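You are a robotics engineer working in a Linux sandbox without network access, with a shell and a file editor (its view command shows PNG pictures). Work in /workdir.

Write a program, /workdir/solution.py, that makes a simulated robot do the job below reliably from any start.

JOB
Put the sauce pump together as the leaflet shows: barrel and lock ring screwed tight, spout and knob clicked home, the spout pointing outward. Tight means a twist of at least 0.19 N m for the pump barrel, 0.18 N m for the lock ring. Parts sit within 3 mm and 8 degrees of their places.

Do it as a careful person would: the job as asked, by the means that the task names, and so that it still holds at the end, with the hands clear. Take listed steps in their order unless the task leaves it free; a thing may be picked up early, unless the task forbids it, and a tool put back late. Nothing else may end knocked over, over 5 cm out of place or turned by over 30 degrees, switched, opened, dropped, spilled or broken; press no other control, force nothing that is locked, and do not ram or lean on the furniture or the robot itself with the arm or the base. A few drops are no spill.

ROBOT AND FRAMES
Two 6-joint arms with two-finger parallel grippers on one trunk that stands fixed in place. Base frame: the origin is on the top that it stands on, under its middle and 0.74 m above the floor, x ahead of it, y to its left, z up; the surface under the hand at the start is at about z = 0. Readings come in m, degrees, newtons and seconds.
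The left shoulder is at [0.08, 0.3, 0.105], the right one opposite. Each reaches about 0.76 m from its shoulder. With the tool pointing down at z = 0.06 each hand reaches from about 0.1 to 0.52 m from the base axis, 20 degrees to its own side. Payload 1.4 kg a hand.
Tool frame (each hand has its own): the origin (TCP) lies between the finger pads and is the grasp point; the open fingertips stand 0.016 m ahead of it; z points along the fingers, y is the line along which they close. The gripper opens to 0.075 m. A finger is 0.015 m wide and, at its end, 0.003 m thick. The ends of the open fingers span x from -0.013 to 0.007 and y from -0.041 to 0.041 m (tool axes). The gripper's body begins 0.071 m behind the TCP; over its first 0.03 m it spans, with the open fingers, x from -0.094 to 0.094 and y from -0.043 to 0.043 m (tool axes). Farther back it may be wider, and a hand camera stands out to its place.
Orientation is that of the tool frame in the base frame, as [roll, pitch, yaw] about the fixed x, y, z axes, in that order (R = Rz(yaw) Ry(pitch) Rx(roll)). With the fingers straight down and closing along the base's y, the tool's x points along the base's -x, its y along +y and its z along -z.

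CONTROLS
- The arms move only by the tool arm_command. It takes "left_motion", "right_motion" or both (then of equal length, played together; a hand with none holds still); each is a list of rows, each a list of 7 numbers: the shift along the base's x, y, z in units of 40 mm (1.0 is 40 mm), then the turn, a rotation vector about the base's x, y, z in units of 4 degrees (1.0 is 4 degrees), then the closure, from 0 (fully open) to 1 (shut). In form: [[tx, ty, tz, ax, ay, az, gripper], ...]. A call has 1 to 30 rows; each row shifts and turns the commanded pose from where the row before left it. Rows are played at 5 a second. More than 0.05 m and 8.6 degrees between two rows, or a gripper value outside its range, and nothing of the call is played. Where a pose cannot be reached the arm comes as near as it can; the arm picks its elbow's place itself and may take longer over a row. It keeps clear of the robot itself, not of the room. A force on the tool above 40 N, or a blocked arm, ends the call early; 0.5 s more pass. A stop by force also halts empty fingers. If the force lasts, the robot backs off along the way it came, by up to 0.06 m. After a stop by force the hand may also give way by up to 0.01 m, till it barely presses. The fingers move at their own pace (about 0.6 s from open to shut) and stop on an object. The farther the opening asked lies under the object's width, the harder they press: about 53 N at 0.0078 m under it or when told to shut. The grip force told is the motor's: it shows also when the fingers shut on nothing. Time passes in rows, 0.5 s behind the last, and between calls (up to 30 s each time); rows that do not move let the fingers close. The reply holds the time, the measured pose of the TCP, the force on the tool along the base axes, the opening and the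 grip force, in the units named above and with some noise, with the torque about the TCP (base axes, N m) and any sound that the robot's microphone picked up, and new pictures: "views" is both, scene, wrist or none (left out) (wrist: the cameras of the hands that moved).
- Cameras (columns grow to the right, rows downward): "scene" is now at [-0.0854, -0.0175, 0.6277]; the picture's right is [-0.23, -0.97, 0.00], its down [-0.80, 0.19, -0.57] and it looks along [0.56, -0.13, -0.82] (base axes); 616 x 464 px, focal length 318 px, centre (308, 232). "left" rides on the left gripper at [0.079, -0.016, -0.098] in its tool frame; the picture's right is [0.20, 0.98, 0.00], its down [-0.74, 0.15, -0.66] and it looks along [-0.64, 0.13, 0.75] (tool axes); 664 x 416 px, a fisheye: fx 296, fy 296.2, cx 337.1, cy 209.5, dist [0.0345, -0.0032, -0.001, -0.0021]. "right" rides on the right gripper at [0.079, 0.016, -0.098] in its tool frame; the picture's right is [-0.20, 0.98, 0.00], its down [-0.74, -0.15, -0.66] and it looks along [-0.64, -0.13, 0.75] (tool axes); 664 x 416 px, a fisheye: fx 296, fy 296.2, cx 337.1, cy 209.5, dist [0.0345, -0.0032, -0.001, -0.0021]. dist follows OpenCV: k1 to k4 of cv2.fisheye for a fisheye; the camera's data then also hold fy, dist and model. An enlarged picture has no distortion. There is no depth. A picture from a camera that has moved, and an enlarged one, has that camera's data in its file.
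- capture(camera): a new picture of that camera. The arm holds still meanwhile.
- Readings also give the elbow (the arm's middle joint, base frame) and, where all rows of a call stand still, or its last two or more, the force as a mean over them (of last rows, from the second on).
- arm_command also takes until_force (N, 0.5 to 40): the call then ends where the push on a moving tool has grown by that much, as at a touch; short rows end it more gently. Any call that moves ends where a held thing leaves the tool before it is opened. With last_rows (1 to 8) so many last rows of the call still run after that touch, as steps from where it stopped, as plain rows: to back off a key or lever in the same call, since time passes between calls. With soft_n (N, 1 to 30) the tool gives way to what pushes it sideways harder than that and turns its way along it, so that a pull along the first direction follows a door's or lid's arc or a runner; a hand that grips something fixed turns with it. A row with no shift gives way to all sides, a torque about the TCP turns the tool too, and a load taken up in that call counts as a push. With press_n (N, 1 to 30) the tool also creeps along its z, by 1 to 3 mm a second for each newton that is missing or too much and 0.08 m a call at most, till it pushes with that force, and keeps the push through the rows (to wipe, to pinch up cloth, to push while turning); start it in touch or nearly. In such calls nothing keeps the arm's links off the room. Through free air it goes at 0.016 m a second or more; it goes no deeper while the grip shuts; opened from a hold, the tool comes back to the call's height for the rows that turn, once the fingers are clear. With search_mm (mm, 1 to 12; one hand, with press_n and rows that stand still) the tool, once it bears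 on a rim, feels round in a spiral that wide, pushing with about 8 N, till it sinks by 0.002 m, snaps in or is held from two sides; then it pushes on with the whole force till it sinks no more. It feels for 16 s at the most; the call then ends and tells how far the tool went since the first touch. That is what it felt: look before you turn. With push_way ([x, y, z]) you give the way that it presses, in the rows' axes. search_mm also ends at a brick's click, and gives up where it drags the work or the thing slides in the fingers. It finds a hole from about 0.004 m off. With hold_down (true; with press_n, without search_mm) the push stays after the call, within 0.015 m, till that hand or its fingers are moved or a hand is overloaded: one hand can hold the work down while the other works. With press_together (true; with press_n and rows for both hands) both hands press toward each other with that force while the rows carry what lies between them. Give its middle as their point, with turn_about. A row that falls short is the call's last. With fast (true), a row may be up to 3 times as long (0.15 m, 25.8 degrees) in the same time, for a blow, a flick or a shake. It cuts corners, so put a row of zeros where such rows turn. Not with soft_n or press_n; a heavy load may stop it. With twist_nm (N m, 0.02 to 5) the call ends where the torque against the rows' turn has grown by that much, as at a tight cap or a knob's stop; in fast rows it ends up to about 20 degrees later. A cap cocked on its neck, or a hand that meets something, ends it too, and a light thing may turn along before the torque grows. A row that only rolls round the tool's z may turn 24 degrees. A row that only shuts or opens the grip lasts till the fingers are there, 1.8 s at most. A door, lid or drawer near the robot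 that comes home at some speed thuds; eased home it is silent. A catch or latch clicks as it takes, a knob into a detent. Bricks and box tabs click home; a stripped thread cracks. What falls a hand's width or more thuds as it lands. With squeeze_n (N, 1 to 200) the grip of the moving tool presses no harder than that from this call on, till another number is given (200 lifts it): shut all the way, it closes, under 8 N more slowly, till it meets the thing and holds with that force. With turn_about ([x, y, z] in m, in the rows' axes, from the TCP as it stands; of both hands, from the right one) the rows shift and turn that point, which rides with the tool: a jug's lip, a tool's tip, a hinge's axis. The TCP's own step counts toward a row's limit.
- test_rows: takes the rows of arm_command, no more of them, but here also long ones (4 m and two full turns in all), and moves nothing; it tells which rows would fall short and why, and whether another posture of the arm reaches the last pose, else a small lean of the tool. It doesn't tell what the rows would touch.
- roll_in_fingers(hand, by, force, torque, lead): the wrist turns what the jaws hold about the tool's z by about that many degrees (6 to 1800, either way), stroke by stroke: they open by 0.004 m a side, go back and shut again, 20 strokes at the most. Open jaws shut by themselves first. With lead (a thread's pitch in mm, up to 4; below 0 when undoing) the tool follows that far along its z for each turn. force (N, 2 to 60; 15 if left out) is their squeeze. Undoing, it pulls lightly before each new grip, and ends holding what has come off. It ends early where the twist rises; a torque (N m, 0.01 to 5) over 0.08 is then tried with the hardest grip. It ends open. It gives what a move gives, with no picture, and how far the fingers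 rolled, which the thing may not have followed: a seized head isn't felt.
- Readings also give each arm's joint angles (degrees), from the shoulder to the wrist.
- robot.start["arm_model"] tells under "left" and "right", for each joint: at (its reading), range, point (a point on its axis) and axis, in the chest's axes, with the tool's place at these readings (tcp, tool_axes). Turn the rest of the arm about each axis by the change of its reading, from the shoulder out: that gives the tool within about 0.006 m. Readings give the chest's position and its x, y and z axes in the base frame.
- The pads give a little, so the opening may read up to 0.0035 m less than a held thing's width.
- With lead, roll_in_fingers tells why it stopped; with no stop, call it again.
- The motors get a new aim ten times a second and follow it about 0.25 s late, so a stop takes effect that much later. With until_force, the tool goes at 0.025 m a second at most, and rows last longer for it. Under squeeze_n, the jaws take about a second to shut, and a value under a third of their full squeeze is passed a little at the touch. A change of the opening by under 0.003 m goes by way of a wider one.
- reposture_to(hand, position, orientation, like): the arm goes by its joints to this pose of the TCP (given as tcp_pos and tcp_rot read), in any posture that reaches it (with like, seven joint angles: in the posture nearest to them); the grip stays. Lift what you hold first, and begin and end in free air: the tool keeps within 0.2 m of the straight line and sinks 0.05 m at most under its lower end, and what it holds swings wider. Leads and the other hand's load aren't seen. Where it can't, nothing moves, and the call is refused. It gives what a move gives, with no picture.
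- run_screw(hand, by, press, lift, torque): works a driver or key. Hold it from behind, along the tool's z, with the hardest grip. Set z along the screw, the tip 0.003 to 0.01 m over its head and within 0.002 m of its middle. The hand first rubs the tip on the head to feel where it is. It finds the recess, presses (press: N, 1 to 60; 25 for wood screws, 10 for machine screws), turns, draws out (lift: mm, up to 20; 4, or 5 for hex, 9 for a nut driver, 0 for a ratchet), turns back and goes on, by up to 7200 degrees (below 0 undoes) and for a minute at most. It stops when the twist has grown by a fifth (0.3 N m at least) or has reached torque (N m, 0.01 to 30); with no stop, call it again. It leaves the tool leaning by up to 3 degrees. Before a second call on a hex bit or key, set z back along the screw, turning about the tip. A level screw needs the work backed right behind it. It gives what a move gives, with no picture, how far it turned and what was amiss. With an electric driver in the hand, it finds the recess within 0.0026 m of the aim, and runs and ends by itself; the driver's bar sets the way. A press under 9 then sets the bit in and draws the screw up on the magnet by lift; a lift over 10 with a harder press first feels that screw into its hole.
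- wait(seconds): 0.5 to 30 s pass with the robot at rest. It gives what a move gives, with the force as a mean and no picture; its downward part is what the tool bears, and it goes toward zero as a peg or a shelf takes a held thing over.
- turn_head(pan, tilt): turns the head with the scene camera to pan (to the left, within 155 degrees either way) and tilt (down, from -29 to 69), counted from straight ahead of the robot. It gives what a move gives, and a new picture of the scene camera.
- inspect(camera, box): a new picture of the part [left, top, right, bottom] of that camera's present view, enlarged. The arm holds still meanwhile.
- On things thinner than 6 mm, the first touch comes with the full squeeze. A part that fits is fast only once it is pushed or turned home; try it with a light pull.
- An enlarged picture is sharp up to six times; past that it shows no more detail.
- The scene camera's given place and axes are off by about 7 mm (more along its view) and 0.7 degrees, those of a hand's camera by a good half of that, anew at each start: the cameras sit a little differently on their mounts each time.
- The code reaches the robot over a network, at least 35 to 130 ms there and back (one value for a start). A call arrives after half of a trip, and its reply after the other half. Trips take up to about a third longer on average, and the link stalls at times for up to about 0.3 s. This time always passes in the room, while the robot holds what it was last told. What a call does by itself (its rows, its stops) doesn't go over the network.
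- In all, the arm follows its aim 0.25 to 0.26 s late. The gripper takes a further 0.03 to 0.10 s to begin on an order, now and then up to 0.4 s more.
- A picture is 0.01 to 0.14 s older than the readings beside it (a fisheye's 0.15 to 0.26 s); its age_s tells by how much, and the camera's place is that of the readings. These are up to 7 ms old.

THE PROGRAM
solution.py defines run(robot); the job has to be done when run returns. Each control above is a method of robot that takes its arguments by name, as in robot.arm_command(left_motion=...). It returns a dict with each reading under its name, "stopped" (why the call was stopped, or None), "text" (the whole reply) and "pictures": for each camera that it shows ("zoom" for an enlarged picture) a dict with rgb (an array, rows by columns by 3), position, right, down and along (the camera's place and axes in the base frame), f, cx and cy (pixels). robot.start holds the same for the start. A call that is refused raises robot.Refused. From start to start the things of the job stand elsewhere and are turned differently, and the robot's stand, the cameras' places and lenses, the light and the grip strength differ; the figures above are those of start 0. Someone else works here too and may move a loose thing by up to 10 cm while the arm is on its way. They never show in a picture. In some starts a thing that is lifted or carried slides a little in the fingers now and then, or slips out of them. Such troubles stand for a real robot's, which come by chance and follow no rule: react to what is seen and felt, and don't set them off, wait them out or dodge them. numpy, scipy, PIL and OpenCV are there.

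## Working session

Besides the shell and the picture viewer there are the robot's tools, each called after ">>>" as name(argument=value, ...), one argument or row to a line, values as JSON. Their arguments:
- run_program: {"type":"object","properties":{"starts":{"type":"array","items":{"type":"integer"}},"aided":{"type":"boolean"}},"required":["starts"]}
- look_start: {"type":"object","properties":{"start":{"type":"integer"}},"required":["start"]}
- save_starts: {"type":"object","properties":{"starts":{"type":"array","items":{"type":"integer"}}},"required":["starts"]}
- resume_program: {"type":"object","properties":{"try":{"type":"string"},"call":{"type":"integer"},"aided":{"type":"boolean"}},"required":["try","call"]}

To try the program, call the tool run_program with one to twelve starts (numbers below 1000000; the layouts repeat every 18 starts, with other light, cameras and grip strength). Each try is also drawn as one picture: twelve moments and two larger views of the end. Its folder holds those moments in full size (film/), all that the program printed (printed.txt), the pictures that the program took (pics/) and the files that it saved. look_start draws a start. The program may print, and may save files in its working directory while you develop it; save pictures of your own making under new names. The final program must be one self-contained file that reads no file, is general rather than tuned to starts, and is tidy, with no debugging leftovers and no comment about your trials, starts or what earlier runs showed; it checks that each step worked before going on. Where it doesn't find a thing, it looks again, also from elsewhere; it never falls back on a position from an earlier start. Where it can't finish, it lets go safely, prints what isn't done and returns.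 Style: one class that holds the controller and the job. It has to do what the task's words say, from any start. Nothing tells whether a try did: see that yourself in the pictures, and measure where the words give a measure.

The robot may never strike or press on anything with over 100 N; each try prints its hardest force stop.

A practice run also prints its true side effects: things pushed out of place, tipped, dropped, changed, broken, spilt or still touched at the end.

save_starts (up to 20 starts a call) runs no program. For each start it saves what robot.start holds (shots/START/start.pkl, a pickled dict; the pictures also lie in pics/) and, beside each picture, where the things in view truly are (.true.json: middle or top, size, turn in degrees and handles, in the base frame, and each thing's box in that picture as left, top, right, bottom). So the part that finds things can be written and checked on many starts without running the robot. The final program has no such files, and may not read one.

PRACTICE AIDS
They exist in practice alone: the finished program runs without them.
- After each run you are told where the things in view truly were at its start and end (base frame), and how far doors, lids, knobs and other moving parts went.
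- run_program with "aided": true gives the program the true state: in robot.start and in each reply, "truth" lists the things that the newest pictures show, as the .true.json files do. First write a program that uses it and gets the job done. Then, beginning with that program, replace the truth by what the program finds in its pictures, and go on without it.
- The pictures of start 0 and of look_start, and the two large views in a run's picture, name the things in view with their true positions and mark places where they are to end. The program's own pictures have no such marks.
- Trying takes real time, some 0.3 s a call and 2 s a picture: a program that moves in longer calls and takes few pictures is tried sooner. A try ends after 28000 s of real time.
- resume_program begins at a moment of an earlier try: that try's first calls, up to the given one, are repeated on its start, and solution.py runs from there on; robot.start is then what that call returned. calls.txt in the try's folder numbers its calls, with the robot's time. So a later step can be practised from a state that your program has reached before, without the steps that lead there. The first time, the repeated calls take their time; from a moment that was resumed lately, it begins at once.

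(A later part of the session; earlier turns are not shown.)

```bash
cd /workdir && cat src/40_vision* src/50_planning*
```

```text
# ---------------------------------------------------------------- finding shapes in pictures

LAMP_WAY = np.array([-0.6, 0.0, 0.8])
EDGE_DOUBT = 0.1 * MM


def edge_field(rgb, sigma):
    """For each pixel, the doubled direction of its edge as a vector whose length tends to 1.
    Soft shadows hardly count."""
    smooth = blurred(rgb, sigma)
    level = (smooth.mean(-1, keepdims=True) + 30) / 130
    gx, gy = (cv2.Sobel(smooth, -1, k, 1 - k, scale=1 / 8) / level for k in (1, 0))
    xx, xy, yy = (gx * gx).mean(-1), (gx * gy).mean(-1), (gy * gy).mean(-1)
    slope = np.sqrt(xx + yy) + 1e-6
    crest = np.maximum(slope - 0.9 * blurred(np.minimum(slope, 5 / sigma), 2.5 * sigma), 0) ** 2
    return np.dstack([xx - yy, 2 * xy]) * (crest / (crest + (0.8 / sigma) ** 2) / slope ** 2)[..., None]


def edge_normals(picture, points, tangents):
    pixels = project(picture, points)
    along = unit(project(picture, points + 1e-4 * tangents) - pixels)
    return pixels, np.stack([-along[..., 1], along[..., 0]], -1)


def agreement(field, pixels, normals):
    """From -1 to 1: how well the picture's edges run across these normals at these pixels."""
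    doubled = np.stack([normals[..., 0] ** 2 - normals[..., 1] ** 2, 2 * normals[..., 0] * normals[..., 1]], -1)
    return np.nan_to_num((sample(field, pixels) * doubled).sum(-1))


def pixels_per_metre(picture, point):
    return picture["f"] / norm(point - picture["pose"][:3, 3])


def nearest_edges(picture, points, tangents, reach):
    """Rays to the edges next to outline points, and weights from 0 to 1 for how plain these are."""
    pixels, normals = edge_normals(picture, points, tangents)
    span = max(2.0, reach * pixels_per_metre(picture, points.mean(0)))
    step = max(0.5, span / 8)
    offsets = np.arange(-10, 11) * step
    strips = sample(blurred(picture["rgb"], max(0.8, step)), pixels[:, None] + offsets[:, None] * normals[:, None])
    slope = norm(strips[:, 2:] - strips[:, :-2]) / (strips[:, 1:-1].mean(-1) + 30) * 40 / min(step, 1)
    slope = np.nan_to_num(slope)
    left, middle, right = slope[:, :-2], slope[:, 1:-1], slope[:, 2:]
    plain = np.where((middle > left) & (middle >= right), middle / (middle + 3), 0)
    best = np.arange(len(points)), np.argmax(plain * np.exp(-(offsets[2:-2] / span) ** 2), 1)
    peak = 0.5 * (left - right)[best] / np.minimum((left - 2 * middle + right)[best], -1e-6)
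    found = pixels + (offsets[2:-2][best[1]] + step * np.clip(peak, -0.5, 0.5))[:, None] * normals
    return sight_lines(picture, found), plain[best] ** 2


def seen_outline(picture, shape, T, hidden=None, spacing=0.0025):
    """The outline that the picture should show of a shape, or a list of solids, at T, in the base frame."""
    eye = picture["pose"][:3, 3]
    points, tangents = (outline if isinstance(shape, Shape) else joint_outline)(shape, apply(inverse(T), eye), spacing)
    points, tangents = apply(T, points), tangents @ T[:3, :3].T
    pixels = project(picture, points)
    keep = ((pixels > 3) & (pixels < np.array(picture["rgb"].shape[1::-1]) - 3)).all(1)
    if hidden is not None:
        keep[keep] = hidden(sight_steps(points[keep], eye, 260)).min(1) > 0.3 * MM
    return points[keep], tangents[keep]


def polish(picture, shape, T, pivot, spread, hidden=None, x=np.zeros(6), reaches=(1.2 * MM, 0.7 * MM, 0.5 * MM)):
    """Moves the shape from T, along and about the axes of pivot, onto the edges nearest to it."""
    def move(x):
        return pivot @ nudge(x) @ inverse(pivot)

    for reach in reaches:
        points, tangents = seen_outline(picture, shape, move(x) @ T, hidden)
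        if len(points) < 8:
            break
        rays, weights = nearest_edges(picture, points, tangents, reach)
        depth, back = norm(points - picture["pose"][:3, 3]), inverse(move(x))

        def misses(x):
            M = move(x) @ back
            return off_line(picture["pose"], apply(M, points), tangents @ M[:3, :3].T, rays) * depth

        trust = weights ** 2 * min(0.25, 15 / len(points)) / EDGE_DOUBT ** 2
        slopes = np.stack([(misses(x + 0.01 * step) - misses(x)) / 0.01 for step in np.diag(spread)])
        for _ in range(5):
            left = misses(x)
            weighted = slopes * trust / (1 + (left / (0.3 * reach)) ** 2)
            x = x - spread * np.linalg.solve(weighted @ slopes.T + np.eye(6), weighted @ left + x / spread)
    return x


def fit_score(picture, shape, T, hidden=None):
    """How well the shape's outline at T lies on edges, from -1 to 1; 0 if it is out of sight."""
    points, tangents = seen_outline(picture, shape, T, hidden)
    if len(points) < 12:
        return 0.0
    sigma = max(1.0, 0.2 * MM * pixels_per_metre(picture, T[:3, 3]))
    return agreement(cached_field(picture, sigma, sigma / 2), *edge_normals(picture, points, tangents)).mean()


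def cached_field(picture, sigma, spread):
    key = (round(sigma * 2) / 2, 2 ** (round(2 * np.log2(spread)) / 2))
    fields = picture.setdefault("fields", {})
    if key not in fields:
        fields[key] = blurred(edge_field(picture["rgb"], key[0]), key[1])
    return fields[key]


def locate(picture, shape, T, pivot, spread, hidden=None):
    """The pose of a shape that stands near T, give or take spread along and about the axes of pivot,
    with its fit_score."""
    spread = np.maximum(spread, 1e-6)
    points, tangents = seen_outline(picture, shape, T, hidden)
    if len(points) < 12:
        return T, 0.0
    thin = slice(None, None, len(points) // 120 + 1)
    normals, local = edge_normals(picture, points, tangents)[1][thin], apply(inverse(pivot), points)[thin]
    scale, chance = pixels_per_metre(picture, points.mean(0)), np.random.default_rng(0)
    sway = np.r_[np.ones(3), np.full(3, norm(local).mean())] * spread
    trials = np.zeros((1, 6))
    for blur, jitter in ((1.0 * MM, 1.3), (0.7 * MM, 1.5 * MM / sway), (0.4 * MM, 0.7 * MM / sway), (0.25 * MM, 0.3 * MM / sway)):
        jitter = jitter if len(trials) == 1 else np.minimum(jitter, 0.4)
        trials = np.vstack([trials, trials[chance.integers(len(trials), size=2000)] + chance.normal(size=(2000, 6)) * jitter])
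        moved = np.einsum("kij,nj->kni", rotation(trials[:, 3:] * spread[3:]), local) + (trials[:, :3] * spread[:3])[:, None]
        field = cached_field(picture, max(1.0, 0.2 * MM * scale), max(0.7, blur * scale))
        score = agreement(field, project(picture, moved, inverse(pivot) @ picture["pose"]), normals).mean(1)
        trials = trials[np.argsort(-score * np.exp(-0.01 * (trials ** 2).sum(1)))[:int(80 * blur / MM)]]
    T = pivot @ nudge(polish(picture, shape, T, pivot, spread, hidden, trials[0] * spread)) @ inverse(pivot) @ T
    return T, fit_score(picture, shape, T, hidden)


def colour_masks(picture, spots):
    """Where the picture has each look of the parts, judged against the bench, which most spots show."""
    if "masks" not in picture:
        bench = np.nanmedian(sample(picture["rgb"], project(picture, spots[::7])), 0)
        rgb = (picture["rgb"] / bench).astype(np.float32)
        r, g, b = np.moveaxis(blurred(rgb, 0.8) + 0.05, -1, 0)
        grey, mm = rgb.mean(-1), MM * pixels_per_metre(picture, spots.mean(0))
        masks = {"red": r > 1.7 * np.maximum(g, b), "yellow": (g > 1.9 * b) & (r > g) & (r < 1.7 * g),
                 "green": (g > 1.35 * r) & (g > 1.15 * b), "black": grey < 0.5}
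        steel = ~np.any(list(masks.values()), 0)
        masks.update(steel=steel, white=steel & (grey > 0.9 * blurred(grey, 25 * mm)) & (grey > 0.85),
                     wire=blurred(np.abs(grey - blurred(grey, 1.5 * mm)), 3 * mm) > 0.035)
        picture["masks"] = {colour: mask.astype(np.float32) for colour, mask in masks.items()}
    return picture["masks"]


def colour_probes(shape):
    """Points at which a picture from above shows the shape's colour."""
    b = next(b for b in shape.blocks if not b.half.any())
    return rim(b._replace(radius=b.radius - 2.5 * MM), b.high, 0.01)[0]


def round_core(shape):
    """The part of a shape that looks the same however it is turned."""
    blocks, bores = ([b for b in group if not b.half.any() and b.x == 0] for group in (shape.blocks, shape.bores))
    return shape._replace(blocks=blocks, bores=bores, wire=None)


def candidates(picture, shape, spots, solids, count):
    """The likeliest of the spots (x, y, 0) for a standing shape, well apart, best first."""
    probes, core, eye = colour_probes(shape), round_core(shape), picture["pose"][:3, 3]
    mask = colour_masks(picture, spots)[shape.colour]
    colour = np.nan_to_num(sample(mask, project(picture, spots[:, None] + probes))).mean(1)
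    keep = colour > 0.3
    keep[keep] = floor_distance(solids, spots[keep]) > 0.7 * norm(surface(core)[:, :2]).max()
    spots, score = spots[keep], np.minimum(colour[keep] / 0.7, 1)
    if not len(spots):
        return []
    field = cached_field(picture, 1.0, max(0.7, 0.7 * MM * pixels_per_metre(picture, spots.mean(0))))
    cells = np.floor(spots[:, 0] / 0.06) * 100 + np.floor(spots[:, 1] / 0.06)
    for inside in (cells == cell for cell in np.unique(cells)):
        middle = spots[inside].mean(0)
        points, tangents = outline(core, eye - middle, 0.005)
        normals = edge_normals(picture, points + middle, tangents)[1]
        score[inside] *= agreement(field, project(picture, spots[inside, None] + points), normals).mean(1)
    best = []
    while len(best) < count and score.max() > 0.1:
        spot = spots[score.argmax()]
        score[norm(spots - spot) < 0.008] = 0
        if (distance_to(solids, sight_steps(spot + probes, eye)).min(1) > 0).mean() > 0.4:
            best.append(spot)
    return best


def best_heading(picture, shape, spot):
    """The standing pose at this spot whose turn fits the picture best."""
    field = cached_field(picture, 1.0, max(0.7, 1.2 * MM * pixels_per_metre(picture, spot)))
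    points, tangents = outline(shape, UP, 0.005)
    poses = [standing(*spot, yaw) for yaw in np.arange(0, 360, 2) * DEG]
    return max(poses, key=lambda T: agreement(field, *edge_normals(picture, apply(T, points), tangents @ T[:3, :3].T)).mean())


def mosaic(whole, tiles, f=1200.0):
    """Enlarged pictures of one camera joined into one, all as bright as its whole picture."""
    picture = {"pose": whole["pose"], "f": f, "cx": 0.96 * f, "cy": 0.52 * f}
    size = (int(1.92 * f), int(1.06 * f))
    total, weight = np.zeros((*size[::-1], 3), np.float32), np.full((*size[::-1], 1), 1e-6, np.float32)
    for tile in tiles:
        height, width = tile["rgb"].shape[:2]
        grid = np.array(list(product(range(10, width, 20), range(10, height, 20))), float)
        same = (grid - (tile["cx"], tile["cy"])) * whole["f"] / tile["f"] + (whole["cx"], whole["cy"])
        gain = np.nanmedian((sample(whole["rgb"], same) + 1) / (sample(tile["rgb"], grid) + 1), 0).astype(np.float32)
        k = f / tile["f"]
        onto = np.array([[k, 0, picture["cx"] - 0.5 - k * (tile["cx"] - 0.5)], [0, k, picture["cy"] - 0.5 - k * (tile["cy"] - 0.5)]])
        inner = np.pad(np.ones((height - 2, width - 2), np.uint8), 1)
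        fade = cv2.warpAffine(cv2.distanceTransform(inner, cv2.DIST_L1, 3), onto, size)[..., None]
        total += fade * gain * cv2.warpAffine(tile["rgb"], onto, size, borderMode=cv2.BORDER_REPLICATE)
        weight += fade
    return dict(picture, rgb=total / weight)


def standing_spread(shape, shift, turn):
    """The doubt in the pose of a shape that stands flat on the bench; a spring's turn is hard to tell."""
    round_shape = all(b.x == 0 for b in shape.blocks) and (shape.pipe is None or len(shape.pipe) == 1)
    return np.array([shift, shift, 0, 0, 0, 25 * DEG if shape.wire is not None else 0 if round_shape else turn])


def shaded(eye, points, blockers, radius):
    """Which points on the bench are hidden from the eye by balls of this radius round the blockers."""
    return cKDTree(unit(blockers - eye)).query(unit(points - eye))[0] < radius / norm(blockers - eye).mean()


def find_ball(picture, shape, spots, solids):
    """A ball is known by the glint of the lamps in it, whose size goes with its own."""
    radius, eye, grey = shape.pipe[0, 3], picture["pose"][:3, 3], picture["rgb"].mean(-1)
    window = 2 * int(0.008 * pixels_per_metre(picture, spots.mean(0))) + 1
    around = cv2.medianBlur(np.clip(grey, 1, 255).astype(np.uint8), min(window, 99)).astype(np.float32)
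    bench = np.nanmedian(sample(grey, project(picture, spots[::7])))
    hot = ((blurred(grey, 0.7) > 1.45 * around + 10) & (around > 0.45 * bench) & (around < 1.15 * bench)).astype(np.uint8)
    count, blobs, _, centres = cv2.connectedComponentsWithStats(cv2.dilate(hot, np.ones((3, 3))))
    found, areas = [(None, 0.0)], np.bincount(blobs[hot > 0], minlength=count)
    for area, pixel, peak in zip(areas[1:], centres[1:] + 0.5, maximum(grey / around, blobs, range(1, count))):
        mirror = radius * unit(unit(eye - on_plane(picture, pixel)) + LAMP_WAY)
        glint = on_plane(picture, pixel, radius + mirror[2])
        T = standing(*(glint - mirror)[:2])
        likely = np.exp(-3 * np.log((area + 0.1) / (0.35 * (radius * pixels_per_metre(picture, glint)) ** 2)) ** 2)
        if (peak > 1.9 and likely > 0.3 and norm(spots - T[:3, 3]).min() < 3 * MM and floor_distance(solids, T[None, :3, 3]) > 0.6 * radius
                and distance_to(solids, sight_steps(glint[None], eye)).min() > 1.5 * MM):
            T, score = locate(picture, shape, T, T, standing_spread(shape, 0.6 * MM, 0), lambda points: distance_to(solids, points))
            found.append((T, (score + 0.2) * likely))
    return max(found, key=lambda f: f[1])


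def find_standing(picture, shape, spots, solids):
    """The best pose for a shape that stands at one of the spots among solids, and a score up to 1."""
    if not shape.blocks:
        return find_ball(picture, shape, spots, solids)
    found, spread = [(None, 0.0)], standing_spread(shape, 1.5 * MM, 3 * DEG)
    for spot in candidates(picture, shape, spots, solids, 5):
        T = best_heading(picture, shape, spot) if spread[5] else standing(*spot)
        found.append(locate(picture, shape, T, T, spread, lambda points: distance_to(solids, points)))
    return max(found, key=lambda f: f[1])


def leaflet_walls(picture, frame):
    """Points on the leaflets, which stand behind the tape frame and lean back."""
    xs, ys = frame[0] + frame[3] / 2 + np.arange(0.008, 0.2, 0.002), np.arange(-0.9, 0.9, 0.015)
    bench = np.median(sample(picture["rgb"], project(picture, tape_line(frame * (1, 1, 1, 0.7, 0.7))[0])), 0)
    light = np.nan_to_num(sample(picture["rgb"], project(picture, np.array([[(x, y, 0) for x in xs] for y in ys]))) / bench).min(-1)
    rise = light[:, 6:50] - light[:, :44]
    paper = median_filter((rise.max(1) > 0.2) & (np.percentile(light[:, 50:], 70, axis=1) > 1.1), 7)
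    edge, points = xs[3 + np.argmax(rise > 0.5 * rise.max(1, keepdims=True), 1)], []
    sheets, count = label(paper | binary_closing(paper, np.ones(8)))
    for sheet in (sheets == k + 1 for k in range(count)):
        on = sheet & paper
        slope = np.clip(siegelslopes(edge[on], ys[on])[0], -0.06, 0.06) if on.sum() > 3 else 0.0
        front = np.percentile(edge[on] - slope * ys[on], 30)
        points += [(front + slope * y + 0.5 * z, y, z) for y in ys[sheet] for z in np.arange(0, 0.28, 0.015)]
    return np.reshape(points, (-1, 3))


def bench_spots(frame, walls):
    """Places where a part may stand: before the leaflets, and not in the next kit's frame on the right."""
    xs, ys = np.arange(-0.05, frame[0] + 0.25, 0.002), np.arange(-0.6, 0.6, 0.002)
    feet = walls[walls[:, 2] == 0]
    ends = [feet[np.abs(feet[:, 1] - y) < 0.01, 0].min(initial=1.0) - 0.008 for y in ys]
    spots = np.array([(x, y, 0.0) for y, end in zip(ys, ends) for x in xs[xs < end]])
    next_frame = (spots[:, 1] < frame[1] - 0.38) & (spots[:, 0] > frame[0] - 0.125)
    return spots[~next_frame & (floor_distance(FIXTURES, spots) > 0)]


def next_kit(frame):
    """Points over the parts of the next kit, which are all low."""
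    return np.array(list(product(frame[0] + np.arange(-0.13, 0.15, 0.02), frame[1] - np.arange(0.39, 0.8, 0.02), (0.02, 0.05))))


# ---------------------------------------------------------------- planning

Arm = namedtuple("Arm", "hand errors mount")
SAFE_LEVEL = 0.13
SURFACES = {name: surface(shape) for name, shape in SHAPES.items()}
FIXTURE_POINTS = np.vstack([apply(T, surface(shape, 0.015)) for shape, T in FIXTURES])
HAND_CORNERS = MM * np.array([(x, y, z) for y in (-50, 50) for x, z in ((-94, -58), (8, -58))]
                             + [(x, 0, z) for x, z in ((84, -76), (104, -84), (112, -104), (-92, -58), (-33, -17))])


def tool_pose(arm, q):
    """Where the fingers truly are at these joint readings."""
    return camera_pose(arm.hand, arm.errors, q, gravity_load(arm.hand, q)) @ inverse(arm.mount)


def joints_for(arm, T):
    """The joint readings at which the fingers truly are at T."""
    drawn = inverse(nudge(arm.errors[:6])) @ T @ arm.mount @ inverse(nominal_mount(arm.hand) @ nudge(arm.errors[18:]))
    q = joint_angles(arm.hand, drawn) - arm.errors[6:12]
    return q - arm.errors[12:18] * gravity_load(arm.hand, q)


def joint_room(q):
    return np.minimum(q - JOINT_LOW, JOINT_HIGH - q).min()


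def between(A, B, share):
    """The pose at this share of the straight way from A to B."""
    turn = rotation(share * rotation_vector(B[:3, :3] @ A[:3, :3].T))
    return pose(turn @ A[:3, :3], A[:3, 3] + share * (B - A)[:3, 3])


def gap(A, B):
    """The distance and the angle between two poses."""
    return norm((B - A)[:3, 3]), norm(rotation_vector(B[:3, :3] @ A[:3, :3].T))


def straight(A, B, step, turn_step):
    """Poses on the straight way from A to B, no farther apart than these steps; B is the last."""
    count = int(max(np.array(gap(A, B)) / (step, turn_step))) + 1
    return [between(A, B, (k + 1) / count) for k in range(count)]


def hand_clearance(hand, T, opening, obstacles, load=None):
    """How far the fingers, the gripper's body and the load keep from obstacle points; 0.03 if farther."""
    local = apply(inverse(T), obstacles)
    near = local[(np.abs(local - (0.008, 0, -0.09)) < (0.135, 0.11, 0.135)).all(1)]
    gaps = [finger_distance(near, opening), body_distance(hand, near) - 3 * MM, apply(T, HAND_CORNERS)[:, 2] - 3 * MM]
    if load is not None:
        shape, local = SHAPES[load.name], apply(inverse(load.place), local)
        gaps.append(distance(shape._replace(bores=()), local[norm(local) < extent(shape) + 0.03]))
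    return np.concatenate(gaps).min(initial=0.03)


def arm_clearance(hand, q, obstacles):
    """How far the forearm and the wrist keep from obstacle points, and the hand from the upper arm."""
    frames = link_frames(hand, q)
    lift, elbow, pitch, wrist = (F[:3, 3] for F in frames[1:5])
    high = obstacles[obstacles[:, 2] > min(pitch[2], wrist[2]) - 0.13]
    rods = ((elbow, pitch, 0.04), (pitch, wrist, 0.036), (wrist, apply(frames[4], (-0.065, 0, 0)), 0.033))
    own = rod_distance(apply(frames[-1], HAND_CORNERS), lift, elbow, 0.045)
    return np.concatenate([rod_distance(high, *rod) for rod in rods] + [own]).min(initial=0.03)


def travel_clearance(arm, q, opening, obstacles, load):
    """The least gap at these joint readings, the bench included."""
    T = tool_pose(arm, q)
    lowest = apply(T, [(x, y * (opening / 2 + 0.003), FINGER_TIP) for x in (-0.007, 0.007) for y in (-1, 1)])[:, 2].min()
    if load is not None:
        lowest = min(lowest, apply(T @ load.place, SURFACES[load.name])[:, 2].min())
    return min(lowest, hand_clearance(arm.hand, T, opening, obstacles, load), arm_clearance(arm.hand, q, obstacles))


def joint_steps(hand, knots, step):
    """Joint angles along the knots, so close that no part of the hand goes much farther than step."""
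    path = []
    for a, b in zip(knots, knots[1:]):
        shift, turn = gap(link_frames(hand, a)[-1], link_frames(hand, b)[-1])
        count = int(max(shift, 0.22 * turn, 0.2 * np.abs(b - a).max(), 0.35 * abs(b[0] - a[0])) / step) + 1
        path += list(a + (b - a) * np.arange(1, count + 1)[:, None] / count)
    return path


def free_way(arm, start, goal, opening, obstacles, load):
    """Knots of a way in joint space that keeps clear of the obstacles, or None. An empty hand goes above all
    loose parts if it can, since they may be moved; a load goes low, since it may fall."""
    def clearance(q):
        return travel_clearance(arm, q, opening, obstacles, load)

    def clear(a, b):
        steps = joint_steps(arm.hand, [a, b], 0.01)
        for q in steps[len(steps) // 2::4] + steps:
            places = link_frames(arm.hand, q)[-1][:3, 3]
            if clearance(q) < min([0.016] + [room - MM + 0.1 * norm(places - end) for end, room in ends]):
                return False
        return True

    def raised(q, height):
        return np.clip(joints_for(arm, shifted(tool_pose(arm, q), UP * height)), JOINT_LOW + DEG, JOINT_HIGH - DEG)

    ends = [(link_frames(arm.hand, q)[-1][:3, 3], clearance(q)) for q in (start, goal)]
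    heights = [tool_pose(arm, q)[2, 3] for q in (start, goal)]
    levels = sorted(min(heights) + np.arange(0, 0.35, 0.025), key=lambda level: load is None and level < SAFE_LEVEL)
    ways = [[start, *(raised(q, level - z) for q, z in zip((start, goal), heights) if z < level), goal] for level in levels]
    chance = np.random.default_rng(0)
    for _ in range(150):
        sway = chance.normal(size=6) * (20, 20, 12, 8, 5, 20) * DEG
        vias = [raised(q, chance.uniform(0, 0.15)) + sway * chance.uniform() for q in (start, goal)]
        ways.append([start, *np.clip(vias, JOINT_LOW + DEG, JOINT_HIGH - DEG), goal])
    return next((way for way in ways if all(clear(a, b) for a, b in zip(way, way[1:]))), None)


# Where the fingers take a part: between two heights, across a width (mm), with a force (N), turned against it by one
# of some angles, and at one of some x on its own axes, of which the first is the best.
Grip = namedtuple("Grip", "low high width force turns xs", defaults=((0,), (0,)))
GRIPS = {"foot": Grip(2.5, 16, 56, 45, (0, 180), (26, 2, 50)), "large ball": Grip(2.5, 16.5, 19, 15), "small ball": Grip(2, 11, 13, 15),
         "barrel": Grip(72, 99, 37, 45), "spring": Grip(18, 35, 28, 15), "plunger": Grip(68, 97, 12, 25),
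         "gasket": Grip(2, 7, 52, 15), "lid": Grip(5, 13, 50, 35, range(0, 360, 15)), "spout": Grip(86, 110, 18, 45, (0, 180)),
         "ring": Grip(3, 18, 49, 35), "collar": Grip(2, 9, 24, 15), "second collar": Grip(2, 9, 24, 15), "knob": Grip(4, 20, 34, 35)}
PITCH, SCREW_SPARE = 0.002, 0.014
# Where a part goes, in the order of the leaflet and in the foot's frame: at x, with its underside at these heights
# (mm). It comes sideways at a height that clears the pump, has to be in line at its entry, is let go at another height
# and ends at its home. It is pushed on with a force (N), or drops the last of the way if that is 0.
Seat = namedtuple("Seat", "x clear entry let_go home force")
SEATS = {"large ball": Seat(0, 30, 30, 29.5, 12, 0), "small ball": Seat(58, 45, 45, 44.5, 18, 0),
         "barrel": Seat(0, 30, 30, 24, 18, 7), "spring": Seat(0, 118, 118, 103, 30, 0), "plunger": Seat(0, 118, 118, 66, 66, 6),
         "gasket": Seat(0, 165, 118, 86, 86, 6), "lid": Seat(0, 165, 118, 94, 94, 6), "spout": Seat(58, 97, 97, 32, 32, 8),
         "ring": Seat(0, 165, 150, 114, 108, 6), "collar": Seat(0, 165, 165, 130, 127, 0),
         "second collar": Seat(0, 165, 165, 140, 137, 0), "knob": Seat(0, 165, 165, 155, 155, 8)}
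INNER_PARTS, SCREWED_PARTS, SNAPPED_PARTS = ("large ball", "small ball", "spring"), ("barrel", "ring"), ("spout", "knob")
# How far a fitted part may sit off its place, along and about its own axes.
PLAY = {"plunger": (0.2 * MM, 0.2 * MM, 0.2 * MM, DEG, DEG, 0), "lid": (0.3 * MM, 0.3 * MM, 0.2 * MM, 0.2 * DEG, 0.2 * DEG, 2 * DEG),
        "spout": (0.2 * MM, 0.2 * MM, 0.2 * MM, 0.3 * DEG, 0.3 * DEG, 2 * DEG)}
TILTS = (0, 10, 15, 20, 30, -10)
Way = namedtuple("Way", "hand turn tilt hold")
Approach = namedtuple("Approach", "merit place tool opening lift")
Load = namedtuple("Load", "name place source")      # a held part, its pose in the tool frame, the approach that took it


def is_round(name):
    return len(GRIPS[name].turns) == 1


def top(name):
    return SURFACES[name][:, 2].max()


def grasp(name, turn, tilt, hold=0):
    """The tool's pose in the frame of a part that it holds with the jaws level."""
    grip, R = GRIPS[name], tool_axes(turn * DEG, tilt * DEG)
    middle = (grip.low + min(grip.high, grip.low + 20)) / 2 * MM
    height = grip.low * MM - min(R[2] @ (x, 0, FINGER_TIP) for x in (-0.005, 0.005))
    along = (middle - height + R[2, 0] * MM) / R[2, 2]
    return pose(R, np.array([grip.xs[hold] * MM, 0, middle]) - R @ (-MM, 0, along))


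def turned_copies(name, T):
    """The poses that are as good as T for this part."""
    return [T @ standing(0, 0, 0, yaw * DEG) for yaw in (range(0, 360, 15) if is_round(name) else (0,))]


def posture_merit(arm, T, lift):
    """How easy it is for the arm to come straight down onto T; None if it cannot."""
    low, high = joints_for(arm, T), joints_for(arm, shifted(T, UP * lift))
    room = min(joint_room(low), joint_room(high))
    return None if room < 1.5 * DEG else min(room / (12 * DEG), 1) - 0.4 * abs(low[4]) - 0.25 * abs(low[5])


def best_approach(arm, name, places, held, lift, obstacles, spares=(0.016, 0.008)):
    """Of the part's places, the one where the arm can best open and shut its fingers on it, and rise by lift."""
    width, best = GRIPS[name].width * MM, None
    near = obstacles[norm(obstacles[:, :2] - places[0][:2, 3]) < 0.3]
    merits = [(posture_merit(arm, place @ held, lift), k) for k, place in enumerate(places)]
    for merit, k in sorted((entry for entry in merits if entry[0] is not None), reverse=True):
        if best is not None and merit + 2 < best.merit:
            break
        T = places[k] @ held
        if arm_clearance(arm.hand, joints_for(arm, T), obstacles) < 0.012:
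            continue
        for spare in spares:
            room = min(hand_clearance(arm.hand, shifted(T, UP * z), opening, near)
                       for z, opening in ((0, width), (0, width + spare), (lift / 2, width + spare), (lift, width + spare)))
            total = merit + 1.5 * min(room / 0.012, 1) + 0.5 * spare / spares[0]
            if room > 2 * MM and (best is None or total > best.merit):
                best = Approach(total, places[k], T, width + spare, lift)
            if room > 0.012:
                break
    return best


def best_way(takes, puts):
    """The way of holding a part that suits both sets of approaches best, or None."""
    return max((way for way in takes if way in puts), default=None,
               key=lambda way: takes[way].merit + puts[way].merit - abs(way.tilt) / 20 - 2 * bool(way.hold))


def pick_lift(name):
    """How far the fingers rise from their grip to be clear of the part."""
    return top(name) - GRIPS[name].low * MM + 0.015


def seat_lift(name):
    return max((SEATS[name].clear - SEATS[name].let_go + 10) * MM, pick_lift(name))


def in_line(name, height):
    """The pose, in the foot's frame, of a part in line with its seat at this height in mm."""
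    return standing(SEATS[name].x * MM, 0, height * MM)


def built_before(name):
    """Points on the pump, in the foot's frame, as it stands when this part's turn has come."""
    earlier = list(SEATS)[:list(SEATS).index(name)]
    return np.vstack([SURFACES["foot"]] + [apply(in_line(part, SEATS[part].home), SURFACES[part]) for part in earlier])


TOWERS = {name: cKDTree(points[points[:, 2] > 0.05, :2]) for name in SEATS for points in [built_before(name)]}
SITES = [standing(x, y, 0, yaw * DEG) for x, y, yaw
         in product(np.arange(0.16, 0.29, 0.02), np.arange(-0.06, 0.07, 0.02), (-110, -90, -70, 70, 90, 110))]


def hinders(name, T, site):
    """Whether a loose part is too near to this site for the work there, or to be taken when its turn has come."""
    local = inverse(site) @ T
    room = floor_distance([(SHAPES["foot"], np.eye(4))], apply(local, SURFACES[name][::3])).min()
    return room < (0.06 if top(name) > 0.05 else 0.02) or (name in TOWERS and TOWERS[name].query(local[:2, 3])[0] < 0.065)


def awkwardness(site):
    """0 for the site at which both arms work best, and about 1 at the edge of those that will do."""
    return max(abs(site[0, 3] - 0.22) / 0.06, abs(site[1, 3]) / 0.06, abs(abs(heading(site)) - 90 * DEG) / (20 * DEG))
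```

```bash
cd /workdir && cat src/60_controller*
```

```text
# ---------------------------------------------------------------- the controller and the job

PARKED = {hand: np.array([105 * side, 8, 68, 80, 0, 0]) * DEG for hand, side in SIDE.items()}
SEARCH_ORDER = ("lid", "stand", "spout", "barrel", "foot", "plunger", "gasket", "knob", "ring", "collar", "second collar",
                "spring", "large ball", "small ball")
# Poses for calibrating a hand: reach, swing toward the middle, roll, tilt (degrees) and height.
HIGH_POSES = ((0.17, 0, 35, 25, 0.2), (0.2, 10, 0, 15, 0.17), (0.2, 25, 60, 0, 0.165), (0.3, 25, 70, 15, 0.18),
              (0.33, 20, 100, 25, 0.22), (0.4, 45, 60, 25, 0.19), (0.32, 50, 0, 15, 0.18), (0.27, 65, 0, 30, 0.24),
              (0.36, 65, -95, 25, 0.2), (0.33, 70, -60, 10, 0.17), (0.2, 50, -50, 5, 0.17), (0.13, 45, -20, 10, 0.165))
LOW_POSES = ((0.15, 30, 0, 0, 0.06), (0.2, 0, 70, 10, 0.06), (0.36, 5, 90, 0, 0.06), (0.46, 25, 90, 20, 0.06),
             (0.3, 35, -30, 20, 0.06), (0.45, 55, 20, 15, 0.06), (0.33, 68, 0, 0, 0.06), (0.33, 68, -70, 0, 0.1),
             (0.2, 70, -80, 0, 0.06))
DOWN = [0.0, 0.0, -1.0]
TRIES = 5


def plain(name, score):
    """Whether this fit_score is proof of the part."""
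    return score > {"spring": 0.32, "large ball": 0.4, "small ball": 0.4}.get(name, 0.45)


class Trouble(Exception):
    """A step did not go as planned."""


class PumpAssembler:
    def __init__(self, robot):
        self.robot, self.state, self.sounds = robot, robot.start, ""
        self.arms = {hand: Arm(hand, np.zeros(24), nominal_mount(hand)) for hand in SIDE}
        self.opening = {hand: FULL_OPENING for hand in SIDE}
        self.load = {hand: None for hand in SIDE}
        self.jitter = {}                # how far each hand's mean place lies from the one last read
        self.free_level = {}            # for a hand that has gone down to a part, the height at which it is free again
        self.parts = {}                 # the poses of the parts that no hand holds
        self.fitted = {}                # the poses of the pump's parts in the foot's frame
        self.site = None                # the foot's pose where the pump is built
        self.misfit = None              # a part that is stuck on the pump short of its seat
        self.refuted = {}               # for a part, the spot at which a hand last looked for it in vain
        self.setbacks = 0               # how often the present step has failed
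        self.scene_camera = self.frame = self.spots = None
        self.surroundings = FIXTURE_POINTS
        self.chance = np.random.default_rng(0)

    # ------------------------------------------------------------ readings and motion

    def call(self, name, **arguments):
        try:
            reply = getattr(self.robot, name)(**arguments)
        except self.robot.Refused as refusal:
            raise Trouble(f"{name} was refused: {refusal}") from refusal
        self.state = reply if "clock" in reply else self.state
        self.sounds += str(reply.get("heard") or "")
        return reply

    def reading(self, hand):
        return pose(Rotation.from_euler("xyz", self.state[hand + "_tcp_rot"], degrees=True).as_matrix(), self.state[hand + "_tcp_pos"])

    def joints(self, hand):
        return joint_angles(hand, self.reading(hand))

    def tool(self, hand):
        return tool_pose(self.arms[hand], self.joints(hand))

    def width(self, hand):
        return self.state[hand + "_width"]

    def play(self, hand, path, rest=0, **options):
        """Takes the arm through a list of joint angles, one to a row, holds it for rest rows, and tells what stopped it."""
        poses = [shifted(self.reading(hand), self.jitter.pop(hand, 0) if path else 0)]
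        for q in path:
            poses += straight(poses[-1], link_frames(hand, q)[-1], 0.04, 8.4 * DEG)
        closure = float(np.clip(1 - self.opening[hand] / FULL_OPENING, 0, 1))
        rows = [[*(B - A)[:3, 3] / 0.04, *rotation_vector(B[:3, :3] @ A[:3, :3].T) / (4 * DEG), closure]
                for A, B in zip(poses, poses[1:])] + [[0.0] * 6 + [closure]] * rest
        for first in range(0, len(rows), 30):
            stopped = self.call("arm_command", **{hand + "_motion": np.array(rows[first:first + 30]).tolist()}, **options)["stopped"]
            if self.load[hand] and self.width(hand) < (GRIPS[self.load[hand].name].width - 7) * MM:
                name, self.load[hand] = self.load[hand].name, None
                raise Trouble(f"the {name} slipped out of the fingers")
            if stopped:
                return stopped
        return None

    def move(self, hand, T, step=0.008, **options):
        """Moves the fingers straight to T, by about step in a row."""
        poses = straight(shifted(self.tool(hand), self.jitter.get(hand, 0)), T, step, 4 * DEG)
        return self.play(hand, [joints_for(self.arms[hand], goal) for goal in poses], **options)

    def settle(self, hand, T, within=0.3 * MM):
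        """Moves straight to T and corrects what the joints' friction leaves. Each move ends a little off by chance,
        so each further miss is corrected by a smaller share."""
        rounds = 0
        for _ in range(6):
            stopped = self.move(hand, T, 0.005, until_force=15)
            miss = (T - self.tool(hand))[:3, 3]
            rounds = 1 if stopped or norm(miss) > 2 * MM else rounds + 1
            self.jitter[hand] = miss * (1 - 1 / rounds)
            if rounds == 3 or rounds == 2 and norm(miss) < within:
                return
        if norm(miss) > 3 * MM:
            raise Trouble(f"something is in the way of the {hand} hand")

    def obstacles(self, without=()):
        return np.vstack([self.surroundings] + [apply(T, SURFACES[name]) for name, T in self.parts.items() if name not in without])

    def travel(self, hand, goal):
        """Takes the arm through free air to the goal's joint angles."""
        way = free_way(self.arms[hand], self.joints(hand), goal, self.opening[hand], self.obstacles(), self.load[hand])
        if way is None:
            raise Trouble(f"the {hand} arm finds no free way")
        self.free_level.pop(hand, None)
        stopped = self.play(hand, joint_steps(hand, way, 0.025), rest=1)
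        if stopped:
            raise Trouble(f"the {hand} arm was stopped on its way: {stopped}")

    def hover(self, hand, T):
        """Takes one hand through free air to T, from where it may go down, with the other arm out of the way."""
        self.park(OTHER[hand])
        self.travel(hand, joints_for(self.arms[hand], T))
        self.free_level[hand] = T[2, 3]

    def withdraw(self, hand):
        """Rises straight up to where the hand is free."""
        T = self.tool(hand)
        if self.free_level.get(hand, 0) > T[2, 3] + 2 * MM:
            self.move(hand, shifted(T, UP * (self.free_level[hand] - T[2, 3])), rest=1)

    def park(self, hand):
        if np.abs(self.joints(hand) - PARKED[hand]).max() > 3 * DEG:
            self.travel(hand, PARKED[hand])

    def set_opening(self, hand, opening, **options):
        self.opening[hand] = min(opening, FULL_OPENING)
        self.play(hand, [], rest=1, **options)

    # ------------------------------------------------------------ seeing

    def camera(self, name):
        return self.scene_camera if name == "scene" else self.tool(name) @ self.arms[name].mount

    def picture(self, camera, box=None):
        """A whole or an enlarged picture, with the camera's true pose."""
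        if box is None:
            picture = self.call("capture", camera=camera)["pictures"][camera]
        else:
            picture = self.call("inspect", camera=camera, box=[int(round(side)) for side in box])["pictures"]["zoom"]
        picture = dict(picture, rgb=np.asarray(picture["rgb"], np.float32), pose=self.camera(camera))
        if camera != "scene":
            picture["joints"] = self.joints(camera)
        return picture

    def close_up(self, camera, points):
        """An enlarged picture of the place of these points."""
        lens = self.robot.start["pictures"][camera]
        size = np.array(np.shape(lens["rgb"])[1::-1])
        pixels = project(lens, points, self.camera(camera))
        half = np.clip(0.55 * np.ptp(pixels, axis=0) + 8, size / 12, size / 2)
        middle = np.clip((pixels.max(0) + pixels.min(0)) / 2, half, size - half)
        return self.picture(camera, (*(middle - half), *(middle + half)))

    def tiles(self):
        """A whole scene picture, and enlarged ones that cover the bench."""
        whole = self.picture("scene")
        centre, size = np.array([whole["cx"], whole["cy"]]), np.array(whole["rgb"].shape[1::-1])
        half = size * whole["f"] / 2400
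        middles = [np.clip(centre + whole["f"] * np.array([u, v]), half, size - half)
                   for v in (-0.31, 0.03, 0.37) for u in (-0.69, -0.23, 0.23, 0.69)]
        return whole, [self.picture("scene", (*(middle - half), *(middle + half))) for middle in middles]

    def solids(self, without=()):
        return [(SHAPES[name], T) for name, T in self.parts.items() if name not in without]

    def hiding(self, without):
        """Tells how far points lie from all that may hide the named parts."""
        hands = [(inverse(self.tool(hand)), self.width(hand)) for hand in SIDE]
        solids = self.solids(without) + [(SHAPES[load.name], self.held(hand))
                                         for hand, load in self.load.items() if load and load.name not in without]

        def hidden(points):
            fingers = [finger_distance(apply(back, points), width) - MM for back, width in hands]
            return np.minimum.reduce(fingers + [distance_to(solids, points)])

        return hidden

    def fit(self, picture, name, T, spread, pivot=None):
        """The pose of a part near T and its fit_score."""
        return locate(picture, SHAPES[name], T, T if pivot is None else pivot, spread, self.hiding([name]))

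    def fit_widely(self, picture, name, T, spread, pivot=None):
        """As fit, but takes a pose several times as far off if that is clearly better."""
        near, far = (self.fit(picture, name, T, times * np.array(spread), pivot) for times in (1, 3.5))
        return far if far[1] > near[1] + 0.05 else near

    def measure(self, hand, name, T):
        """The pose of a part that should stand at T, from a hand's picture; None if it is not there."""
        picture = self.close_up(hand, apply(T, SURFACES[name]))
        T, score = self.fit_widely(picture, name, T, standing_spread(SHAPES[name], 1.5 * MM, 1.5 * DEG))
        return T if plain(name, score + 0.08) else None

    def pump_points(self):
        return np.vstack([apply(self.parts[name], SURFACES[name]) for name in self.fitted])

    def place_pump(self, T):
        self.parts.update({name: T @ seat for name, seat in self.fitted.items()})

    def fit_pump(self, picture, focus, spread):
        """Sees where the pump, as far as it is built, stands; focus is the point that matters most."""
        solids = [(SHAPES[name], seat) for name, seat in self.fitted.items() if name not in INNER_PARTS]
        T, score = locate(picture, solids, self.site, pose(p=focus), spread, self.hiding(self.fitted))
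        for turn in (0, -15, 15) if score < 0.55 else ():
            wide = locate(picture, solids, self.site @ standing(0, 0, 0, turn * DEG), pose(p=focus), (5 * MM, 5 * MM, 0, 0, 0, 6 * DEG),
                          self.hiding(self.fitted))
            T, score = wide if wide[1] > score + 0.05 else (T, score)
        if score < 0.42:
            raise Trouble("the pump is not where it was")
        self.place_pump(T)
        self.site = self.site if gap(self.site, T)[0] < 2 * MM and gap(self.site, T)[1] < DEG else standing(*T[:2, 3], 0, heading(T))

    def find_pump(self, picture):
        """Looks all over a scene picture for the pump."""
        marker = next(name for name in ("ring", "lid", "barrel", "foot") if name in self.fitted)
        spots = self.spots[~self.behind_arms(self.spots)] + UP * self.fitted[marker][2, 3]
        T = find_standing(picture, SHAPES[marker], spots, self.solids(self.fitted))[0]
        solids = [(SHAPES[name], seat) for name, seat in self.fitted.items() if name not in INNER_PARTS]
        sites = [self.site] + [standing(*T[:2, 3], 0, yaw * DEG) for yaw in range(0, 360, 20) if T is not None]
        fits = [locate(picture, solids, site, site, (2 * MM, 2 * MM, 0, 0, 0, 6 * DEG), self.hiding(self.fitted)) for site in sites]
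        self.site = max(fits, key=lambda fit: fit[1])[0]
        self.place_pump(self.site)

    def see_pump(self):
        """Measures the pump with the scene camera, and gives the picture."""
        for hand in SIDE:
            self.park(hand)
        picture = self.close_up("scene", self.pump_points())
        self.fit_pump(picture, self.site[:3, 3], (3 * MM, 3 * MM, 0, 0, 0, 3 * DEG))
        self.site = self.parts["foot"]
        for name in (name for name in PLAY if name in self.fitted):
            T, score = self.fit(picture, name, self.site @ in_line(name, SEATS[name].home), PLAY[name])
            if plain(name, score):
                self.parts[name], self.fitted[name] = T, inverse(self.site) @ T
        return picture

    # ------------------------------------------------------------ calibrating and finding

    def survey(self):
        """Swings the arms aside, calibrates the scene camera and finds the parts."""
        for hand in SIDE:
            if self.tool(hand)[2, 3] < 0.18 and abs(self.joints(hand)[0]) < 45 * DEG:
                self.move(hand, pose(tool_axes(0, 20 * DEG), self.tool(hand)[:3, 3] + (-0.03, 0, 0.09)), 0.025)
            self.park(hand)
        for pan, tilt in ((0, 60), (4, 63), (-4, 58)):
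            view = self.call("turn_head", pan=pan, tilt=tilt)["pictures"]["scene"]
            axes = Rotation.from_matrix(np.array([view["right"], view["down"], view["along"]]).T)
            self.scene_camera = pose(axes.as_matrix(), view["position"])
            whole, tiles = self.tiles()
            calibration = calibrate_scene(whole, tiles)
            if calibration is not None:
                break
        else:
            raise Trouble("the tape frame and the arms' base plates are not seen")
        self.scene_camera, self.frame = calibration
        whole["pose"] = self.scene_camera
        walls = leaflet_walls(whole, self.frame)
        self.spots = bench_spots(self.frame, walls)
        self.surroundings = np.vstack([FIXTURE_POINTS, walls, next_kit(self.frame)])
        self.take_stock(mosaic(whole, tiles))

    def behind_arms(self, points):
        """Which points the arms hide from the scene camera."""
        bones = [apply(self.tool(hand), HAND_CORNERS * 0.8) for hand in SIDE]
        for hand in SIDE:
            joints = [frame[:3, 3] for frame in link_frames(hand, self.joints(hand))]
            bones += [np.linspace(a, b, 12) for a, b in zip(joints, joints[1:])]
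        return shaded(self.scene_camera[:3, 3], points, np.vstack(bones), 0.045)

    def unseen(self, points, without=()):
        """Which points on the bench the scene camera cannot see."""
        return self.behind_arms(points) | shaded(self.scene_camera[:3, 3], points, self.obstacles(without), 0.008)

    def find(self, picture, name, spots):
        """Looks for a loose part at these spots of a picture, and tells whether it is there."""
        if name == "spout":
            T = self.parts["stand"] @ pose(rot_y(2 * DEG), (-MM, 0, 4 * MM)) if "stand" in self.parts else None
            T, score = (T, 0) if T is None else self.fit(picture, name, T, (0.7 * MM, 0.7 * MM, 0.3 * MM, 0.01, 0.01, 0.1))
        else:
            T, score = find_standing(picture, SHAPES[name], spots, self.solids([name, "spout"] if name == "stand" else [name]))
        if plain(name, score):
            self.parts[name] = T
        return plain(name, score)

    def take_stock(self, picture):
        """Finds the loose parts in a scene picture. One that is not found is forgotten unless its place is hidden."""
        seen = self.spots[~self.behind_arms(self.spots)]
        for name in (name for name in SEARCH_ORDER if name not in self.fitted and name != self.misfit):
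            spots = seen[norm(seen - self.refuted.get(name, UP)) > 0.01]
            if not self.find(picture, name, spots) and name in self.parts and not self.unseen(self.parts[name][:3, 3], [name]):
                del self.parts[name]

    def look_at(self, spot, radius, aim):
        """A hand's picture of all within a radius of a spot, taken with the spot at aim in the tool frame;
        None if no arm gets there."""
        obstacles, hands = self.obstacles(), sorted(SIDE, key=lambda hand: norm(spot - self.tool(hand)[:3, 3]))
        for tilt, hand, swing in product((0, 10, 20, 30, 45), hands, self.chance.permutation((-80, -40, 0, 40, 80))):
            R = tool_axes(np.arctan2(*(spot - shoulder(hand))[1::-1]) + swing * DEG, tilt * DEG)
            T = pose(R, spot - R @ (aim * np.array([1, SIDE[hand], 1])))
            q = joints_for(self.arms[hand], T)
            if joint_room(q) > 0 and travel_clearance(self.arms[hand], q, FULL_OPENING, obstacles, None) > 0.02:
                self.set_opening(hand, FULL_OPENING)
                self.hover(hand, T)
                self.play(hand, [], rest=2)
                return self.close_up(hand, spot + rim(block(radius / MM, 0, 0), 0, 0.02)[0])
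        return None

    def search(self, name):
        """Looks for a part with the hand cameras, first where the scene camera cannot see."""
        spots, middle = self.spots[::23], np.array([*self.frame[:2], 0])
        promise = (0.05 + self.unseen(spots)) * np.exp(-(norm(spots - middle) / 0.3) ** 2) * (floor_distance(self.solids(), spots) > 0)
        views = norm(spots[::13, None] - spots) < 0.065
        for _ in range(25):
            best = np.argmax(views @ promise)
            picture = self.look_at(spots[::13][best], 0.08, (0, 0, 0.16))
            if picture and self.find(picture, name, self.spots[norm(self.spots - spots[::13][best]) < 0.08]):
                return
            promise[views[best]] *= 0.02 + 0.5 * shaded(picture["pose"][:3, 3], spots[views[best]], self.obstacles(), 0.008) if picture else 0
        raise Trouble(f"the {name} is nowhere to be seen")

    def pictures_from(self, hand, poses):
        """Hand pictures from these calibration poses, each raised as far as the parts under it need."""
        pictures, side, obstacles = [], SIDE[hand], self.obstacles()
        for reach, swing, roll, tilt, height in poses:
            R = tool_axes(-side * swing * DEG, tilt * DEG) @ rot_z(side * roll * DEG)
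            T = pose(R, shoulder(hand) * (1, 1, 0) + rot_z(-side * swing * DEG) @ (reach, 0, height))
            for q in (joint_angles(hand, shifted(T, UP * rise)) for rise in (0, 0.02, 0.04, 0.06)):
                if joint_room(q) > 0 and travel_clearance(self.arms[hand], q, FULL_OPENING, obstacles, None) > 0.025:
                    self.travel(hand, q)
                    pictures.append(self.picture(hand))
                    break
        return pictures

    def calibrate(self, hand):
        """Finds the arm's errors and its camera's mount from pictures of the tape frame."""
        self.set_opening(hand, FULL_OPENING)
        pictures = self.pictures_from(hand, HIGH_POSES)
        errors = calibrate_arm(hand, pictures, self.frame)
        if errors is None:
            raise Trouble(f"the {hand} hand's pictures of the tape frame do not agree")
        self.arms[hand] = Arm(hand, errors, calibrate_mount(hand, errors, pictures))
        pictures += self.pictures_from(hand, LOW_POSES)
        for _ in range(2):
            errors = fit_arm(hand, [sight_tape(hand, picture, errors, self.frame) for picture in pictures], errors)[0]
        self.arms[hand] = Arm(hand, errors, calibrate_mount(hand, errors, pictures))
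        self.park(hand)
```

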